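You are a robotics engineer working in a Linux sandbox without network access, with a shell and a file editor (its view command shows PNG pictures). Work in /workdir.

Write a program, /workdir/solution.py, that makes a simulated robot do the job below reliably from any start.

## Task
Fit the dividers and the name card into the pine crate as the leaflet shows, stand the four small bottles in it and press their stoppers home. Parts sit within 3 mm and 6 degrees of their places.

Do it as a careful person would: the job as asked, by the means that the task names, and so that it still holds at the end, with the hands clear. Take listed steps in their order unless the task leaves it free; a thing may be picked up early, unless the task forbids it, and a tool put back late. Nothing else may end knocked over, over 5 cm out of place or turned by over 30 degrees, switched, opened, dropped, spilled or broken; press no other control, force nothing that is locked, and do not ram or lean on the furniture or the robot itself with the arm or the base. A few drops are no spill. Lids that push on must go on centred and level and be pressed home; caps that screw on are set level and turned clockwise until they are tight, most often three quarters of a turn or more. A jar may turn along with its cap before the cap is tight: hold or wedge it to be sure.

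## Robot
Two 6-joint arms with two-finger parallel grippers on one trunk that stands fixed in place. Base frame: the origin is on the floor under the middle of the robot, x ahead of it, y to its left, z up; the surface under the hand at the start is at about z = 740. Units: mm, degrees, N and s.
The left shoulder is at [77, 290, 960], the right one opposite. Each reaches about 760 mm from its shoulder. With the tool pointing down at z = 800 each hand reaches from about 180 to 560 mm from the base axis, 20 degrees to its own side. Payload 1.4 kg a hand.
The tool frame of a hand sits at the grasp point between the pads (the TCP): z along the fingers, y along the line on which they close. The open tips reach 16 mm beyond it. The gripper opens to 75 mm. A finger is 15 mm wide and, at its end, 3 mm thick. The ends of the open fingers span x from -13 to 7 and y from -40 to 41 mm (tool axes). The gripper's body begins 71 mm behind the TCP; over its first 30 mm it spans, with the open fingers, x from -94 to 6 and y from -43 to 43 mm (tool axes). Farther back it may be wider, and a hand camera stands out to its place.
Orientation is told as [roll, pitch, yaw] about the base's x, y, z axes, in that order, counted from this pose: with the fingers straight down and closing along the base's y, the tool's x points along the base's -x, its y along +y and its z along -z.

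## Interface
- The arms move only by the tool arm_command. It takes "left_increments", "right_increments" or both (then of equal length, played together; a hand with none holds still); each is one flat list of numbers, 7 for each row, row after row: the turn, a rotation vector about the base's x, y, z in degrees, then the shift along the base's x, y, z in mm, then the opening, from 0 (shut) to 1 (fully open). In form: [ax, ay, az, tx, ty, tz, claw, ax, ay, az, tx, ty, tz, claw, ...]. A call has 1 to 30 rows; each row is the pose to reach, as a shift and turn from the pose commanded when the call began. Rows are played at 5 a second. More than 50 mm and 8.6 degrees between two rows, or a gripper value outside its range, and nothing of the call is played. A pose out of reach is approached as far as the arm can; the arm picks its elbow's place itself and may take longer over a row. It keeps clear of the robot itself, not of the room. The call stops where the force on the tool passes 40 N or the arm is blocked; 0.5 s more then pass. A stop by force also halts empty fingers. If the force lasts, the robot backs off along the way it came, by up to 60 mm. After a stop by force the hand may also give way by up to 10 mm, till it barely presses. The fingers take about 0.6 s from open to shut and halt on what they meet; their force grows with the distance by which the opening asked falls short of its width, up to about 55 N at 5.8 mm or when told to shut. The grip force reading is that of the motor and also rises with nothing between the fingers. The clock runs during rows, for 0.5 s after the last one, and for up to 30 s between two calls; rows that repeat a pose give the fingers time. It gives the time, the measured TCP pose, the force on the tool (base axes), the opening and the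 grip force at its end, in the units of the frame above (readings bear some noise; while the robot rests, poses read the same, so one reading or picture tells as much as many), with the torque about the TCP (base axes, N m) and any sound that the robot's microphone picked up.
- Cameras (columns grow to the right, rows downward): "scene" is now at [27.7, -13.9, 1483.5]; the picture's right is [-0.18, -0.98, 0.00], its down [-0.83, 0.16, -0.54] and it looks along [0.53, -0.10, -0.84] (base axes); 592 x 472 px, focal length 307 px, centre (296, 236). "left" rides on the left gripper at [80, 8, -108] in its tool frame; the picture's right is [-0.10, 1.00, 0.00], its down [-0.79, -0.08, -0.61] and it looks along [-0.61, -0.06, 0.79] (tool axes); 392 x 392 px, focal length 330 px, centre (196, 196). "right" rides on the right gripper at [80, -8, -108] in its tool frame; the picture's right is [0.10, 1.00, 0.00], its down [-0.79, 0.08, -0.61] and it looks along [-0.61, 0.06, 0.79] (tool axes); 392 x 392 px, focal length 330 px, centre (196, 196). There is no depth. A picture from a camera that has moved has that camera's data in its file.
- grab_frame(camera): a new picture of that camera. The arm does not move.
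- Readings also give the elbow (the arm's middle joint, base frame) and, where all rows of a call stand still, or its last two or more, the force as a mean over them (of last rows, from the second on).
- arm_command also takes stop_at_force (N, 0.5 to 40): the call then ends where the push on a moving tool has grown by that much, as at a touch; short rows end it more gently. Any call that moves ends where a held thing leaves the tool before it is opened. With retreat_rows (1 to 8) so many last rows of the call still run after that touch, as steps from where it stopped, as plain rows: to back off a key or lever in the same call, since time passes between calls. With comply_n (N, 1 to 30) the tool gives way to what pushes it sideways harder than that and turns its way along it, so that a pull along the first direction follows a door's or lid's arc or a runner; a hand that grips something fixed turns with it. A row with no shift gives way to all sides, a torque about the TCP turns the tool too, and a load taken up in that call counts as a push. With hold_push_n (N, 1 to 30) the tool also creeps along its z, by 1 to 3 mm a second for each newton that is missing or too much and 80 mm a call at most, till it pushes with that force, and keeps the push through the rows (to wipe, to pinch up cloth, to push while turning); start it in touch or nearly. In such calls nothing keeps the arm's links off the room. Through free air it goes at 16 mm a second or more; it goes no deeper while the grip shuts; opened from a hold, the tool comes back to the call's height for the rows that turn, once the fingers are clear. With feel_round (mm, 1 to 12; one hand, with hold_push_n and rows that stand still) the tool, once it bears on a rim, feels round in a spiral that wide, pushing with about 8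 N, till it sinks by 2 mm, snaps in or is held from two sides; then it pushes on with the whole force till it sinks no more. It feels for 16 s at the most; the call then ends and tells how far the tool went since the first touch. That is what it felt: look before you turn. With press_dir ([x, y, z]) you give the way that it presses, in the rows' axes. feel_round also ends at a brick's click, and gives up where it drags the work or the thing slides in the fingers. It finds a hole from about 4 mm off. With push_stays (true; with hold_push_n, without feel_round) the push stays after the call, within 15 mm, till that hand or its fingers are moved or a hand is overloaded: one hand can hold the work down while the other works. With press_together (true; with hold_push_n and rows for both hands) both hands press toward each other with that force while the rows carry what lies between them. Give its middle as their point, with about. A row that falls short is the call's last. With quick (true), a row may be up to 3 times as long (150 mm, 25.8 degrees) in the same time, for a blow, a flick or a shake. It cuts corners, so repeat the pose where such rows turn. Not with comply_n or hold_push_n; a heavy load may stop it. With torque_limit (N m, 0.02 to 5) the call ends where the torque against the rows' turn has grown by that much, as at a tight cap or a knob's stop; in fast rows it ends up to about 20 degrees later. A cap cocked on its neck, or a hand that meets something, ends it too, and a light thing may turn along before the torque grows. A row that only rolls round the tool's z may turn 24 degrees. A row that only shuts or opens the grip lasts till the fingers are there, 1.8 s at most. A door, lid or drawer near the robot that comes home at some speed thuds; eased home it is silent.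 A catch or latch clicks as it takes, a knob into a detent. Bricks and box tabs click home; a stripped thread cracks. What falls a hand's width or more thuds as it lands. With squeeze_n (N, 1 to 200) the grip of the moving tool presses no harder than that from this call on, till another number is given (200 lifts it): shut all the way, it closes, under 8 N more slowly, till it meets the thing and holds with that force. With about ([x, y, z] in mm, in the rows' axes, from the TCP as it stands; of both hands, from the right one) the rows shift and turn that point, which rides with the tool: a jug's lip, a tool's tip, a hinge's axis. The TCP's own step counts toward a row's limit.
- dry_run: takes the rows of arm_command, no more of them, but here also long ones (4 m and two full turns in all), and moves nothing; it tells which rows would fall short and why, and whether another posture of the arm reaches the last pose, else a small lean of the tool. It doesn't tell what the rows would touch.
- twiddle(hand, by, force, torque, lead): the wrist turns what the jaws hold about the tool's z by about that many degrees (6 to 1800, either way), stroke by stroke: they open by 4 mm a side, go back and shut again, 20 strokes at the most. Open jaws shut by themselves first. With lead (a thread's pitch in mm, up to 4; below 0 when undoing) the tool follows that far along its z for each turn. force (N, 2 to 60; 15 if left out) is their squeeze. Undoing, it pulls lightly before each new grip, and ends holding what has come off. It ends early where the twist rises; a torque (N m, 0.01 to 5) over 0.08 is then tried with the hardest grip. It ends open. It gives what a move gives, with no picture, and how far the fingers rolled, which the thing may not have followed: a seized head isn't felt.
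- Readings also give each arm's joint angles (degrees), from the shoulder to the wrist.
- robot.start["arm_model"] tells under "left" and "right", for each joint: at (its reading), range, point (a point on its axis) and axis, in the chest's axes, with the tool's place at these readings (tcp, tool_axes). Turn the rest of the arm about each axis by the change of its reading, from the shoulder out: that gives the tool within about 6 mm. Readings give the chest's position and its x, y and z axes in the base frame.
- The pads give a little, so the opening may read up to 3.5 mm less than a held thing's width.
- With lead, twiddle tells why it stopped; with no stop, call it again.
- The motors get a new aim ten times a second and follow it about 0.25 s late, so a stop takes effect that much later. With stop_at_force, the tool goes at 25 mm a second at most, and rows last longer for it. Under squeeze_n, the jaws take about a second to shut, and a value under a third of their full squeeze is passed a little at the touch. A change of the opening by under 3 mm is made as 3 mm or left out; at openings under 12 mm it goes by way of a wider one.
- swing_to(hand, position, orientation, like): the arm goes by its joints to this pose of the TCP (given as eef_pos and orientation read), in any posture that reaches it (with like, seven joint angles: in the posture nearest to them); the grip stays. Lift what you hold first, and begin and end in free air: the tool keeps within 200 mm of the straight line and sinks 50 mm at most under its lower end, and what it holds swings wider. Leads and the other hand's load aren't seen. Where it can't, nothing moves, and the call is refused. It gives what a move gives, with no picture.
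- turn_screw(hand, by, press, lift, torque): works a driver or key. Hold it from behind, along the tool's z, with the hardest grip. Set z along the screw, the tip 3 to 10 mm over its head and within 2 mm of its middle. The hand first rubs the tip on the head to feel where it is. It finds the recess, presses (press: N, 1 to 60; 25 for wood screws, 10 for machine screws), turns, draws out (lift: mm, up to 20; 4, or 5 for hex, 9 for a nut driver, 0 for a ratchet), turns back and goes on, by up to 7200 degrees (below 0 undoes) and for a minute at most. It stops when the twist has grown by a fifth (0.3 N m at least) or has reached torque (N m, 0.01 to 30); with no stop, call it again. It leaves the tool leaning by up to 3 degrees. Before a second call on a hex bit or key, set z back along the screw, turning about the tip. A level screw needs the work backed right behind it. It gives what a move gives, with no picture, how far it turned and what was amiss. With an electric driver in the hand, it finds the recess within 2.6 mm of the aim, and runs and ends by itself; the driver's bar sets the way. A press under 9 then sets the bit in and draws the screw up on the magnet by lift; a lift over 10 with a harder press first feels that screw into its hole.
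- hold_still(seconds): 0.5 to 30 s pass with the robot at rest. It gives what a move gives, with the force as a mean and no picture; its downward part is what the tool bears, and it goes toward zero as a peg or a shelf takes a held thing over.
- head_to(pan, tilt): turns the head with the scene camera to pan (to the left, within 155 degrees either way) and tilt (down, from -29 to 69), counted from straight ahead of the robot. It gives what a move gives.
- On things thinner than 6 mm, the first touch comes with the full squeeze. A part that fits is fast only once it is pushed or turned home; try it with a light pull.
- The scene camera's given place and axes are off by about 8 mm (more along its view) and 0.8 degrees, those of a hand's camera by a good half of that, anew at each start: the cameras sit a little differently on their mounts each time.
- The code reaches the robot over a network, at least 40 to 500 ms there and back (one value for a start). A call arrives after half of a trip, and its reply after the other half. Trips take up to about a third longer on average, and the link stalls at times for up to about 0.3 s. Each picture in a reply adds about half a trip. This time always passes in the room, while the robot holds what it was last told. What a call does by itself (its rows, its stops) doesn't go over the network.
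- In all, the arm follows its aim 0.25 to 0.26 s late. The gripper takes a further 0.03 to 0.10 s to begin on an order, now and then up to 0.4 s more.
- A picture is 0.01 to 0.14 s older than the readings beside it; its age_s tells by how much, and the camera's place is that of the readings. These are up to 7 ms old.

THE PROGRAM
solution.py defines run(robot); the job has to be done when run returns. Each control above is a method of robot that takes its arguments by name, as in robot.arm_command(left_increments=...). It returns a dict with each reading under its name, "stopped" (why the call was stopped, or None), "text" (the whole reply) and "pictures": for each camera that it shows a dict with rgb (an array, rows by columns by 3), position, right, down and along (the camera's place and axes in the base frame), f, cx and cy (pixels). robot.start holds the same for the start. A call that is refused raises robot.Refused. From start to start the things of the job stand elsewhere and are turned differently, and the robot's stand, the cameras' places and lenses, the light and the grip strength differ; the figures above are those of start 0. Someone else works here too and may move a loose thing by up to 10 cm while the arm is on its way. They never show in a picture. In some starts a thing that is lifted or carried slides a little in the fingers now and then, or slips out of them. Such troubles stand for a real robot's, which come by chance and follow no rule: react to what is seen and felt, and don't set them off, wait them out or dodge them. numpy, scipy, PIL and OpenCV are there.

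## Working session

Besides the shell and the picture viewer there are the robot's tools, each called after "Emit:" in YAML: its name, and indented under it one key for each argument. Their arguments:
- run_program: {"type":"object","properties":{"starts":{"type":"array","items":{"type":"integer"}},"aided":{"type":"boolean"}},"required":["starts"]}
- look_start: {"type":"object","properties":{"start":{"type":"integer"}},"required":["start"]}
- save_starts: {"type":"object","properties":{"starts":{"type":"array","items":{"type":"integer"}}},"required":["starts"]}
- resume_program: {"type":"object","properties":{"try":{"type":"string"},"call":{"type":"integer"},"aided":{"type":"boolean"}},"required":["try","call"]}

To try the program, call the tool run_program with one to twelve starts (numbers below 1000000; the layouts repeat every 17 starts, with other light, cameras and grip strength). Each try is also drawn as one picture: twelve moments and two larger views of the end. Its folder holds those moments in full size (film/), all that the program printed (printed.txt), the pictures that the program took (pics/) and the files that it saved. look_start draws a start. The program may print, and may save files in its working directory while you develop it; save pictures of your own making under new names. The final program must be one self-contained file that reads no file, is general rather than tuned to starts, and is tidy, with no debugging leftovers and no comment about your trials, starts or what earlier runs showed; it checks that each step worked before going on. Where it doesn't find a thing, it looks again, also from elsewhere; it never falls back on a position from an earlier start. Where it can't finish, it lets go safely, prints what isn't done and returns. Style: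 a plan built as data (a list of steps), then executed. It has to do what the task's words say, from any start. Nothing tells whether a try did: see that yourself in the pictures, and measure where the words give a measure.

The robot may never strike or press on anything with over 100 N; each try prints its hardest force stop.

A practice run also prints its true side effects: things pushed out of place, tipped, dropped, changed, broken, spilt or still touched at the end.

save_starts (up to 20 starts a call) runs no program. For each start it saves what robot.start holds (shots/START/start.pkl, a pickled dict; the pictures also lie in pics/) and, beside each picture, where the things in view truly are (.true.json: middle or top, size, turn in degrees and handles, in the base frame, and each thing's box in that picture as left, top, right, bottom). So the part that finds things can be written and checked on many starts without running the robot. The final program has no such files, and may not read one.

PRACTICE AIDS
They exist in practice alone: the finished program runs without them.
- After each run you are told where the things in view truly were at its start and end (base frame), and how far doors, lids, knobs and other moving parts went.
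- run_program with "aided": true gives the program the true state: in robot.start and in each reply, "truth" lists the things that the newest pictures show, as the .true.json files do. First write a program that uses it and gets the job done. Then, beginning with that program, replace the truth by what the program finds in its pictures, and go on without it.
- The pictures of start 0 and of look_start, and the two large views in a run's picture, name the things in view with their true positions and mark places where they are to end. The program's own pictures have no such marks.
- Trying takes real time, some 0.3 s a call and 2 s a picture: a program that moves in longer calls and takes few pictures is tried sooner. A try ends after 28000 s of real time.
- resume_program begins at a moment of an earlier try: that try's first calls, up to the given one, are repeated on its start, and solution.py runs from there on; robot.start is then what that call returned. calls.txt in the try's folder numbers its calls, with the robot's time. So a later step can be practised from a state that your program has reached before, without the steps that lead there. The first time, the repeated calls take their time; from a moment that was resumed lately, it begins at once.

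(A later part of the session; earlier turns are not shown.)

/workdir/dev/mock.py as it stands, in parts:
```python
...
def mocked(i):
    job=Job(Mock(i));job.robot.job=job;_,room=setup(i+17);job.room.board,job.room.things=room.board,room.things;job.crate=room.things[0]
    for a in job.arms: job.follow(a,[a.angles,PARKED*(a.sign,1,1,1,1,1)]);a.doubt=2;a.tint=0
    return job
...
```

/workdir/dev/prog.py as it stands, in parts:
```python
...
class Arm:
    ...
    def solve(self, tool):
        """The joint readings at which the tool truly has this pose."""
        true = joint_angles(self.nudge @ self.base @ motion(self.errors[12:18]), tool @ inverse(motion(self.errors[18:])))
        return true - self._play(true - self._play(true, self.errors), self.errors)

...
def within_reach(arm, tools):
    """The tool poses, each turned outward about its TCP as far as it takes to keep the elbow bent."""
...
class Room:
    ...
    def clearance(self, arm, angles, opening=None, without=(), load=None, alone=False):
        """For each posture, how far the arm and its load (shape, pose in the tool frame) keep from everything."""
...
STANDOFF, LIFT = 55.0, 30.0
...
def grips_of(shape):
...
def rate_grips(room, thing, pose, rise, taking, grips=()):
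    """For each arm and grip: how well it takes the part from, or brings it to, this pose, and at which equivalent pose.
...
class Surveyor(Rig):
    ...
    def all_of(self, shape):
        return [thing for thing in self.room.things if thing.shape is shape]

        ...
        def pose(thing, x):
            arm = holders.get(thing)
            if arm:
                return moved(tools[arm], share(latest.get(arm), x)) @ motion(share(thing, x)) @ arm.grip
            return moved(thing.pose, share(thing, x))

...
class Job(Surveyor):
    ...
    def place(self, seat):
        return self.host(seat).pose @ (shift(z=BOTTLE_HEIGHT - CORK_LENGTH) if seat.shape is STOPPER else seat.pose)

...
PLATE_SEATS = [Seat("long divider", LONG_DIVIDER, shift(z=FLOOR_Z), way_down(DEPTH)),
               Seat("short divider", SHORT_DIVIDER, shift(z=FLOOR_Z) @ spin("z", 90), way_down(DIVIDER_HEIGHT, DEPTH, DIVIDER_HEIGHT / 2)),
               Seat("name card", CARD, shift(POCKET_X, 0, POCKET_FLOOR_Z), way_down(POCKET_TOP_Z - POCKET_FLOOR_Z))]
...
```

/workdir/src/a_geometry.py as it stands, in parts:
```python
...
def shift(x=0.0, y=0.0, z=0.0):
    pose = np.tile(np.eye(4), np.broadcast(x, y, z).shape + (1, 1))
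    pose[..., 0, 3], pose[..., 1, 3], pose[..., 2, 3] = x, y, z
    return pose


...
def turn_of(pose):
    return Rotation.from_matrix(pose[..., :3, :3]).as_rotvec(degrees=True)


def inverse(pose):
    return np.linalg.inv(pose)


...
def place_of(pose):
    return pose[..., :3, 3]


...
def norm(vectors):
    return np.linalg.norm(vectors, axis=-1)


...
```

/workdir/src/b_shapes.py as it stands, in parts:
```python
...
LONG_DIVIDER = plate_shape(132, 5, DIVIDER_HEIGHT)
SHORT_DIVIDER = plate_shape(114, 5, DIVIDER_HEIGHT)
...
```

```bash
cd /workdir/dev; cat > t38.py <<'E'
from mock import *
np.set_printoptions(precision=1,suppress=True,linewidth=200)
for i in map(int,sys.argv[1:]):
    job=mocked(i);room=job.room;th=job.all_of(SHORT_DIVIDER)[0];ld=job.all_of(LONG_DIVIDER)[0];ld.pose=job.place(PLATE_SEATS[0]);arm=job.arms[0]
    S=rate_grips(room,th,th.pose,LIFT,True);T=rate_grips(room,th,job.place(PLATE_SEATS[1]),89,False);print(i,place_of(th.pose))
    for k,g in enumerate(grips_of(th.shape)):
        tool=th.pose@inverse(g.pose);st=np.array([tool,tool@shift(z=-55),shift(z=30)@tool]);e=within_reach(arm,st);tw=turn_of(e@inverse(st))
        if norm(tw[0])<8: print('  ',place_of(inverse(g.pose)).round(),tool[:3,2].round(2),'tw',tw[0],norm(tw[1:]),'src %.1f tgt %.1f'%(S[0][0,k],T[0][0,k]),arm.solve(e[0]).round(),room.clearance(arm,arm.solve(e),30,[th],alone=True).round())
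E
python3 t38.py 2 1 14
```

```text
2 [605. 370. 749.]
   [ -0. -31.  69.] [ 0.  0. -1.] tw [ 0.6 -8.  -0. ] [11.   9.5] src -1.6 tgt -inf [  9.  69. -55.  68.  -1. -81.] [37. 91. 67.]
   [ -0. -31.  69.] [ 0.   0.2 -1. ] tw [ 0.5 -6.9 -1.2] [10.   8.5] src -0.3 tgt 19.3 [  6.  68. -55.  68.  10. -83.] [37. 88. 66.]
   [ -0. -31.  69.] [ 0.   0.3 -0.9] tw [ 0.4 -6.1 -2.2] [9.5 8. ] src 0.1 tgt 20.9 [  3.  68. -54.  68.  20. -85.] [37. 79. 66.]
   [ -0. -31.  69.] [ 0.   0.5 -0.9] tw [ 0.4 -5.6 -3.2] [9.5 8. ] src -1.8 tgt 21.1 [ -1.  68. -54.  68.  30. -87.] [22. 66. 51.]
   [ -0. -31.  68.] [ 0.   0.6 -0.8] tw [ 0.4 -5.  -4.2] [10.  8.] src -inf tgt 20.6 [ -4.  70. -55.  69.  40. -89.] [-1. 39. 28.]
   [ -0. -31.  68.] [ 0.   0.7 -0.7] tw [ 0.4 -4.9 -4.9] [10.5  8. ] src -inf tgt 20.0 [ -5.  71. -54.  69.  46. -90.] [-12.  26.  16.]
   [ -0. -31.  68.] [ 0.   0.8 -0.6] tw [ 0.3 -4.8 -5.7] [11.5  8.5] src -inf tgt 19.0 [ -6.  71. -54.  68.  51. -91.] [-20.  12.   4.]
   [-0. 29. 69.] [ 0.   0.3 -0.9] tw [ 1.2 -6.5 -2.4] [9.5 8.5] src -3.5 tgt 17.5 [  9.  69. -55.  66.  20. -78.] [37. 88. 66.]
   [-0. 29. 68.] [ 0.   0.5 -0.9] tw [ 0.9 -5.1 -3. ] [8.5 7.5] src -0.1 tgt 22.4 [  6.  68. -54.  65.  30. -80.] [38. 70. 65.]
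   [-0. 29. 68.] [ 0.   0.6 -0.8] tw [ 0.7 -3.8 -3.2] [7.5 6.5] src 0.7 tgt 19.2 [  3.  70. -55.  66.  40. -82.] [21. 40. 41.]
   [-0. 29. 68.] [ 0.   0.7 -0.7] tw [ 0.6 -3.5 -3.5] [7.5 6. ] src -2.8 tgt 17.1 [  1.  70. -53.  65.  45. -83.] [13. 24. 31.]
   [-0. 29. 68.] [ 0.   0.8 -0.6] tw [ 0.5 -2.9 -3.4] [7.5 5.5] src -4.9 tgt 14.7 [  0.  72. -56.  66.  50. -85.] [ 9.  8. 22.]
   [-0. 29. 68.] [ 0.   0.8 -0.6] tw [ 0.5 -2.6 -3.7] [8.  5.5] src -inf tgt 12.0 [ -1.  73. -56.  66.  55. -86.] [ 9. -9. 15.]
   [-0. 41. 69.] [ 0.   0.3 -0.9] tw [ 1.4 -6.9 -2.5] [10.  9.] src -6.2 tgt -inf [ 10.  68. -54.  64.  20. -77.] [37. 87. 66.]
   [-0. 41. 68.] [ 0.   0.5 -0.9] tw [ 1.  -5.1 -3. ] [8.5 7.5] src -1.4 tgt 14.0 [  7.  69. -54.  64.  30. -79.] [38. 74. 67.]
   [-0. 41. 68.] [ 0.   0.6 -0.8] tw [ 0.8 -3.8 -3.2] [7.5 6. ] src 1.3 tgt 10.7 [  4.  70. -54.  64.  40. -81.] [31. 42. 49.]
   [-0. 41. 68.] [ 0.   0.7 -0.7] tw [ 0.6 -3.1 -3.1] [7.  5.5] src 2.6 tgt -inf [  3.  71. -55.  65.  45. -82.] [25. 26. 39.]
   [-0. 41. 68.] [ 0.   0.8 -0.6] tw [ 0.6 -2.9 -3.4] [7.  5.5] src -4.8 tgt -inf [  1.  71. -53.  64.  50. -83.] [21.  9. 31.]
   [-0. 41. 68.] [ 0.   0.8 -0.6] tw [ 0.5 -2.3 -3.3] [7. 5.] src -inf tgt -inf [  0.  73. -56.  65.  55. -84.] [21. -7. 26.]
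   [-0. 31. 69.] [-0.   0.3 -0.9] tw [ 0.9 -5.1 -1.9] [8.  6.5] src 1.5 tgt -inf [  0.  72. -54.  67.  21.  92.] [38. 70. 66.]
   [-0. 31. 69.] [-0.   0.2 -1. ] tw [ 1.1 -5.8 -1. ] [9.  7.5] src 1.1 tgt -inf [  3.  70. -55.  68.  11.  94.] [38. 74. 67.]
   [-0. 31. 69.] [ 0. -0. -1.] tw [ 1.3 -6.9  0. ] [10.5  8.5] src -0.8 tgt -inf [  6.  69. -56.  69.   1.  96.] [38. 90. 67.]
   [ -0. -29.  69.] [-0.   0.3 -0.9] tw [ 0.5 -6.6 -2.4] [10.  8.] src -1.6 tgt -inf [ -6.  71. -54.  68.  21.  86.] [32. 64. 55.]
   [ -0. -29.  69.] [-0.   0.2 -1. ] tw [ 0.5 -6.4 -1.1] [9.5 8. ] src 1.3 tgt -inf [ -3.  70. -54.  69.  11.  88.] [38. 76. 67.]
   [ -0. -29.  69.] [ 0. -0. -1.] tw [ 0.5 -6.5  0. ] [9.5 8. ] src 3.0 tgt -inf [ -0.  69. -55.  69.   1.  90.] [38. 78. 67.]
   [ -0. -29.  69.] [ 0.  -0.2 -1. ] tw [ 0.5 -6.9  1.2] [10.5  8.5] src -0.5 tgt -inf [  3.  68. -55.  70. -10.  92.] [37. 85. 66.]
   [ -0. -29.  69.] [ 0.  -0.3 -0.9] tw [ 0.6 -7.5  2.7] [11.5  9.5] src -5.2 tgt 17.5 [  6.  68. -54.  70. -20.  93.] [37. 87. 66.]
   [ -0. -41.  69.] [-0.   0.3 -0.9] tw [ 0.4 -7.  -2.6] [10.5  8.5] src -3.8 tgt -inf [ -8.  71. -54.  67.  21.  85.] [27. 59. 50.]
   [ -0. -41.  69.] [-0.   0.2 -1. ] tw [ 0.3 -6.4 -1.1] [10.  8.] src 0.4 tgt -inf [ -5.  71. -56.  70.  11.  86.] [38. 78. 64.]
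   [ -0. -41.  69.] [ 0. -0. -1.] tw [ 0.3 -6.5  0. ] [9.5 8. ] src 2.3 tgt -inf [ -2.  69. -55.  69.   1.  88.] [38. 78. 67.]
   [ -0. -41.  69.] [ 0.  -0.2 -1. ] tw [ 0.4 -6.9  1.2] [10.   8.5] src -1.2 tgt -inf [  1.  68. -54.  69. -10.  90.] [37. 81. 66.]
   [ -0. -41.  69.] [ 0.  -0.3 -0.9] tw [ 0.4 -7.   2.6] [11.  9.] src -4.1 tgt -inf [  5.  68. -55.  70. -20.  92.] [37. 87. 66.]
1 [605. 270. 749.]
   [ -0. -31.  69.] [-0.  -0.3 -0.9] tw [-0.6 -5.6  2. ] [9.  7.5] src 0.7 tgt -inf [  4.  72. -56.  69. -21. -88.] [38. 88. 67.]
   [ -0. -31.  69.] [-0.  -0.2 -1. ] tw [-0.7 -5.9  1. ] [9.  7.5] src 2.1 tgt -inf [  1.  70. -55.  69. -11. -90.] [38. 91. 67.]
   [ -0. -31.  69.] [ 0.  0. -1.] tw [-0.7 -6.5 -0. ] [9.5 8. ] src 2.2 tgt -inf [ -2.  69. -55.  69.  -1. -92.] [38. 92. 67.]
   [ -0. -31.  69.] [ 0.   0.2 -1. ] tw [-0.8 -7.3 -1.3] [11.  9.] src -2.8 tgt -inf [ -5.  68. -54.  69.  10. -94.] [37. 88. 66.]
   [-0. 29. 69.] [-0.  -0.2 -1. ] tw [-0.  -7.4  1.3] [11.  9.] src -0.4 tgt -inf [  8.  70. -55.  69. -11. -84.] [37. 90. 67.]
   [-0. 29. 69.] [ 0.  0. -1.] tw [-0. -7. -0.] [10.   8.5] src 3.1 tgt -inf [  5.  69. -54.  69.  -1. -85.] [38. 91. 67.]
   [-0. 29. 69.] [ 0.   0.2 -1. ] tw [-0.  -6.4 -1.1] [10.   8.5] src 2.5 tgt -inf [  2.  69. -55.  70.  10. -87.] [37. 90. 66.]
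   [-0. 29. 69.] [ 0.   0.3 -0.9] tw [-0.  -6.6 -2.4] [10.   8.5] src -0.7 tgt -inf [ -2.  68. -54.  69.  20. -89.] [37. 87. 66.]
   [-0. 29. 68.] [ 0.   0.5 -0.9] tw [-0.  -6.5 -3.7] [11.  9.] src -2.7 tgt -inf [ -5.  69. -54.  70.  30. -91.] [37. 71. 66.]
   [-0. 41. 69.] [-0.  -0.2 -1. ] tw [ 0.2 -7.9  1.4] [11.5  9.5] src -3.3 tgt -inf [  9.  70. -55.  68. -11. -82.] [37. 90. 66.]
   [-0. 41. 69.] [ 0.  0. -1.] tw [ 0.1 -7.  -0. ] [10.5  8.5] src 1.5 tgt -inf [  6.  69. -56.  69.  -1. -84.] [38. 91. 67.]
   [-0. 41. 69.] [ 0.   0.2 -1. ] tw [ 0.1 -6.4 -1.1] [10.   8.5] src 1.1 tgt -inf [  3.  69. -56.  70.  10. -86.] [37. 90. 66.]
   [-0. 41. 69.] [ 0.   0.3 -0.9] tw [ 0.1 -6.1 -2.2] [10.  8.] src -0.4 tgt -inf [ -0.  69. -55.  70.  20. -88.] [37. 87. 66.]
   [-0. 41. 68.] [ 0.   0.5 -0.9] tw [ 0.1 -6.1 -3.5] [10.5  8.5] src -2.5 tgt -inf [ -4.  69. -55.  70.  30. -90.] [37. 75. 67.]
   [-0. 31. 69.] [-0.   0.2 -1. ] tw [ 0.  -7.4 -1.3] [11.  9.] src -0.4 tgt -inf [ -8.  70. -55.  69.  11.  84.] [37. 81. 67.]
   [-0. 31. 69.] [ 0. -0. -1.] tw [ 0. -7.  0.] [10.   8.5] src 3.1 tgt -inf [ -5.  69. -54.  69.   1.  85.] [38. 87. 67.]
   [-0. 31. 69.] [ 0.  -0.2 -1. ] tw [ 0.  -6.4  1.1] [10.   8.5] src 2.5 tgt -inf [ -2.  69. -55.  70. -10.  87.] [37. 90. 66.]
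   [-0. 31. 69.] [ 0.  -0.3 -0.9] tw [ 0.  -6.6  2.4] [10.   8.5] src -0.7 tgt -inf [  2.  68. -54.  69. -20.  89.] [37. 87. 66.]
   [-0. 31. 69.] [ 0.  -0.5 -0.9] tw [ 0.  -6.5  3.7] [11.  9.] src -2.7 tgt -inf [  5.  69. -54.  70. -30.  91.] [37. 83. 66.]
   [ -0. -29.  69.] [ 0.  -0.2 -1. ] tw [-0.8 -7.3  1.3] [10.5  9. ] src -2.5 tgt -inf [ -8.  68. -54.  67. -10.  81.] [37. 85. 66.]
   [ -0. -29.  69.] [ 0.  -0.3 -0.9] tw [-0.7 -6.1  2.2] [9.5 8. ] src -0.5 tgt -inf [ -5.  68. -55.  68. -20.  83.] [37. 88. 66.]
   [ -0. -29.  68.] [ 0.  -0.5 -0.9] tw [-0.6 -5.2  3. ] [9.  7.5] src 0.5 tgt -inf [ -1.  69. -54.  68. -30.  85.] [38. 84. 67.]
   [ -0. -29.  68.] [ 0.  -0.6 -0.8] tw [-0.5 -4.6  3.8] [9. 7.] src 0.0 tgt -inf [  1.  70. -54.  68. -40.  87.] [38. 79. 68.]
   [ -0. -29.  68.] [ 0.  -0.7 -0.7] tw [-0.5 -4.2  4.2] [9.5 7. ] src 0.1 tgt -inf [  3.  71. -55.  68. -45.  88.] [39. 77. 68.]
   [ -0. -29.  68.] [ 0.  -0.8 -0.6] tw [-0.5 -4.2  5. ] [10.   7.5] src -0.5 tgt -inf [  4.  71. -54.  67. -51.  89.] [39. 74. 69.]
   [ -0. -29.  68.] [ 0.  -0.8 -0.6] tw [-0.4 -3.7  5.3] [10.5  7.5] src -0.5 tgt -inf [  5.  73. -56.  69. -56.  90.] [31. 62. 60.]
   [ -0. -41.  69.] [ 0.  -0.2 -1. ] tw [-1.  -7.8  1.4] [10.5  9.5] src -5.9 tgt -inf [ -9.  68. -54.  66. -10.  79.] [37. 84. 66.]
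   [ -0. -41.  69.] [ 0.  -0.3 -0.9] tw [-0.8 -6.1  2.2] [9.5 8. ] src -2.0 tgt -inf [ -6.  69. -55.  68. -20.  81.] [37. 88. 66.]
   [ -0. -41.  68.] [ 0.  -0.5 -0.9] tw [-0.7 -5.2  3. ] [8.5 7.5] src -1.1 tgt -inf [ -3.  68. -54.  67. -30.  83.] [38. 84. 67.]
   [ -0. -41.  68.] [ 0.  -0.6 -0.8] tw [-0.5 -4.2  3.5] [8.5 7. ] src 0.4 tgt -inf [  0.  70. -55.  68. -40.  86.] [38. 79. 68.]
   [ -0. -41.  68.] [ 0.  -0.7 -0.7] tw [-0.5 -3.9  3.9] [9. 7.] src 0.5 tgt -inf [  2.  71. -55.  68. -45.  87.] [39. 77. 68.]
   [ -0. -41.  68.] [ 0.  -0.8 -0.6] tw [-0.5 -3.8  4.6] [9. 7.] src -0.8 tgt -inf [  3.  71. -53.  66. -51.  87.] [40. 74. 69.]
   [ -0. -41.  68.] [ 0.  -0.8 -0.6] tw [-0.4 -3.4  4.9] [9.5 7. ] src -0.4 tgt -inf [  4.  73. -55.  67. -56.  89.] [31. 62. 58.]
14 [605. 220. 749.]
   [ -0. -31.  69.] [-0.  -0.3 -0.9] tw [-1.  -5.1  1.8] [8.  6.5] src 1.4 tgt -inf [ -1.  71. -54.  66. -21. -93.] [38. 89. 67.]
   [ -0. -31.  69.] [-0.  -0.2 -1. ] tw [-1.2 -5.8  1. ] [9.  7.5] src 0.7 tgt -inf [ -4.  70. -55.  68. -11. -95.] [38. 91. 67.]
   [ -0. -31.  69.] [ 0.  0. -1.] tw [-1.5 -7.3 -0. ] [10.5  9. ] src -2.7 tgt -inf [ -7.  69. -54.  68.  -1. -97.] [38. 91. 67.]
   [-0. 29. 69.] [-0.  -0.3 -0.9] tw [-0.6 -6.1  2.2] [9.5 7.5] src -0.6 tgt -inf [  5.  72. -55.  68. -21. -87.] [38. 88. 67.]
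   [-0. 29. 69.] [-0.  -0.2 -1. ] tw [-0.6 -6.4  1.1] [9.5 7.5] src 0.7 tgt -inf [  2.  69. -54.  68. -11. -89.] [38. 90. 67.]
   [-0. 29. 69.] [ 0.  0. -1.] tw [-0.6 -6.5 -0. ] [9.5 8. ] src 2.6 tgt -inf [ -1.  69. -55.  69.  -1. -91.] [38. 92. 67.]
   [-0. 29. 69.] [ 0.   0.2 -1. ] tw [-0.6 -6.9 -1.2] [10.5  9. ] src -1.0 tgt -inf [ -4.  69. -56.  70.  10. -93.] [37. 90. 66.]
   [-0. 41. 69.] [-0.  -0.3 -0.9] tw [-0.5 -6.6  2.4] [10.  8.] src -2.7 tgt -inf [  6.  71. -54.  68. -21. -86.] [38. 88. 67.]
   [-0. 41. 69.] [-0.  -0.2 -1. ] tw [-0.5 -6.4  1.1] [9.5 8. ] src 0.3 tgt -inf [  4.  70. -55.  69. -11. -87.] [38. 90. 67.]
   [-0. 41. 69.] [ 0.  0. -1.] tw [-0.5 -6.5 -0. ] [9.5 8. ] src 2.0 tgt -inf [  1.  69. -55.  69.  -1. -89.] [38. 92. 67.]
   [-0. 41. 69.] [ 0.   0.2 -1. ] tw [-0.5 -6.9 -1.2] [10.5  8.5] src -1.4 tgt -inf [ -2.  68. -54.  70.  10. -91.] [37. 90. 66.]
   [-0. 41. 69.] [ 0.   0.3 -0.9] tw [-0.5 -7.5 -2.7] [11.5  9.5] src -6.0 tgt -inf [ -6.  68. -54.  70.  20. -93.] [37. 87. 66.]
   [-0. 31. 69.] [ 0.  -0.2 -1. ] tw [-0.6 -6.9  1.2] [10.  9.] src -0.8 tgt -inf [ -7.  69. -56.  69. -10.  82.] [37. 90. 66.]
   [-0. 31. 69.] [ 0.  -0.3 -0.9] tw [-0.5 -6.1  2.2] [9.5 8. ] src -0.1 tgt -inf [ -4.  68. -54.  68. -20.  84.] [37. 88. 66.]
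   [-0. 31. 69.] [ 0.  -0.5 -0.9] tw [-0.5 -5.2  3. ] [9.  7.5] src 0.3 tgt 19.5 [ -0.  69. -55.  69. -30.  86.] [38. 84. 67.]
   [-0. 31. 68.] [ 0.  -0.6 -0.8] tw [-0.4 -4.6  3.8] [9.5 7.5] src 0.1 tgt 20.0 [  3.  71. -56.  70. -40.  88.] [38. 79. 68.]
   [-0. 31. 68.] [ 0.  -0.7 -0.7] tw [-0.4 -4.6  4.6] [10.   7.5] src -1.0 tgt 19.3 [  4.  71. -54.  68. -46.  89.] [39. 77. 68.]
   [-0. 31. 68.] [ 0.  -0.8 -0.6] tw [-0.4 -4.5  5.4] [10.5  8. ] src -1.9 tgt 18.4 [  5.  71. -54.  68. -51.  90.] [39. 74. 69.]
   [-0. 31. 68.] [ 0.  -0.8 -0.6] tw [-0.4 -4.3  6.1] [11.5  8. ] src -2.7 tgt 17.4 [  7.  72. -53.  67. -56.  91.] [31. 71. 61.]
   [ -0. -29.  69.] [ 0.  -0.3 -0.9] tw [-1.4 -6.9  2.5] [10.  9.] src -5.1 tgt -inf [-10.  68. -54.  64. -20.  77.] [37. 87. 66.]
   [ -0. -29.  68.] [ 0.  -0.5 -0.9] tw [-1.  -5.1  3. ] [8.5 7.5] src -0.3 tgt -inf [ -7.  69. -54.  65. -30.  79.] [38. 84. 67.]
   [ -0. -29.  68.] [ 0.  -0.6 -0.8] tw [-0.8 -3.8  3.2] [7.5 6. ] src 2.3 tgt 15.5 [ -4.  70. -54.  64. -40.  81.] [39. 80. 68.]
   [ -0. -29.  68.] [ 0.  -0.7 -0.7] tw [-0.6 -3.2  3.2] [7.  5.5] src 3.7 tgt 16.5 [ -2.  71. -55.  65. -45.  82.] [39. 77. 69.]
   [ -0. -29.  68.] [ 0.  -0.8 -0.6] tw [-0.6 -2.9  3.4] [7.  5.5] src 3.8 tgt 14.2 [ -1.  71. -54.  64. -50.  83.] [40. 74. 69.]
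   [ -0. -29.  68.] [ 0.  -0.8 -0.6] tw [-0.5 -2.6  3.7] [7.5 5. ] src 4.0 tgt 11.4 [  0.  72. -53.  63. -55.  84.] [30. 62. 60.]
   [ -0. -41.  69.] [ 0.  -0.3 -0.9] tw [-1.5 -6.9  2.5] [10.   9.5] src -6.9 tgt -inf [-11.  69. -56.  65. -20.  76.] [37. 87. 66.]
   [ -0. -41.  68.] [ 0.  -0.5 -0.9] tw [-1.1 -5.1  2.9] [8.5 7.5] src -1.8 tgt -inf [ -8.  69. -55.  64. -30.  77.] [38. 84. 67.]
   [ -0. -41.  68.] [ 0.  -0.6 -0.8] tw [-0.8 -3.8  3.2] [7. 6.] src 1.2 tgt 3.9 [ -5.  70. -53.  63. -40.  79.] [39. 80. 68.]
   [ -0. -41.  68.] [ 0.  -0.7 -0.7] tw [-0.7 -3.1  3.1] [7.  5.5] src 3.0 tgt -inf [ -4.  70. -54.  63. -45.  80.] [39. 77. 69.]
   [ -0. -41.  68.] [ 0.  -0.8 -0.6] tw [-0.6 -2.5  3. ] [6.5 5. ] src 4.2 tgt -inf [ -2.  72. -55.  64. -50.  81.] [40. 74. 69.]
   [ -0. -41.  68.] [ 0.  -0.8 -0.6] tw [-0.5 -2.3  3.3] [6.5 4.5] src 4.1 tgt -inf [ -1.  72. -54.  63. -55.  82.] [30. 62. 58.]
```

```bash
cd /workdir; ls; ls src dev runs | head -150; wc -l src/*.py; cat build.py; cat dev/x_try.py
```

```text
build.py
dev
k0.py
pics
runs
shots
solution.py
src
start0
tab.py
v
dev:
__pycache__
ba.py
cal.pkl
crop.py
ed.py
ev.py
fing.pkl
fing.py
fit0.py
harness.py
kin.py
km.py
km2.py
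km3.py
mock.py
mock0.py
off.py
ortho.py
ov.py
prog.py
rd.py
safe.py
sheet.py
src_010
state.py
t1.py
t10.py
t11.py
t12.py
t13.py
t14.py
t15.py
t16.py
t17.py
t18.py
t19.py
t2.py
t20.py
t21.py
t22.py
t23.py
t24.py
t25.py
t26.py
t27.py
t28.py
t29.py
t3.py
t30.py
t31.py
t32.py
t33.py
t34.py
t35.py
t36.py
t37.py
t38.py
t4.py
t5.py
t6.py
t7.py
t8.py
t9.py
views.pkl
x_data.py
x_try.py

runs:
002_start1
003_start7
004_start7
005_start0
005_start12
005_start7
005_start9
006_start7
007_start17
007_start18
007_start19
007_start20
007_start21
007_start22
007_start23
007_start24
007_start25
008_start26
008_start27
008_start28
008_start29
008_start30
008_start31
008_start32
008_start33
009_start37
009_start39
009_start41
009_start46
010_start51
010_start52
010_start53
010_start55
010_start57
010_start59
010_start60
010_start61
010_start64
010_start65
010_start66
010_start67

src:
a_geometry.py
b_shapes.py
c_arm.py
d_vision.py
e1_room.py
e2_finding.py
f_rig.py
g_grasps.py
h_survey.py
i_job.py
j_plan.py
   158 src/a_geometry.py
   168 src/b_shapes.py
   162 src/c_arm.py
   204 src/d_vision.py
   161 src/e1_room.py
   181 src/e2_finding.py
   145 src/f_rig.py
   113 src/g_grasps.py
   226 src/h_survey.py
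   445 src/i_job.py
    83 src/j_plan.py
  2046 total
"""build.py [final | names of dev parts]: dev/prog.py always; solution.py when given arguments"""
import glob,sys,re
src=''.join(open(f).read() for f in sorted(glob.glob('/workdir/src/*.py')))
stubs='\n\ndef say(*a): pass\ndef DEBUG(*a): pass\ndef TRUTH(*a): pass\ndef SAVE(*a): pass\n'
open('/workdir/dev/prog.py','w').write(src+stubs+open('/workdir/dev/state.py').read())
clean=re.sub(r'(?m)^ *(say|DEBUG|TRUTH|SAVE)\(.*\n','',src)
if sys.argv[1:]==['final']: open('/workdir/solution.py','w').write(clean)
elif len(sys.argv)>1:
    open('/workdir/solution.py','w').write(src+''.join('\n\n'+open(f'/workdir/dev/{n}.py').read() for n in ['state','harness']+sys.argv[1:]))
print(len(clean.splitlines()),'lines')
def body(robot):
    job=resumed(robot) or Job(robot);steps=plan()
    execute(job,steps);finish(job,steps)
run=harness(body)
```

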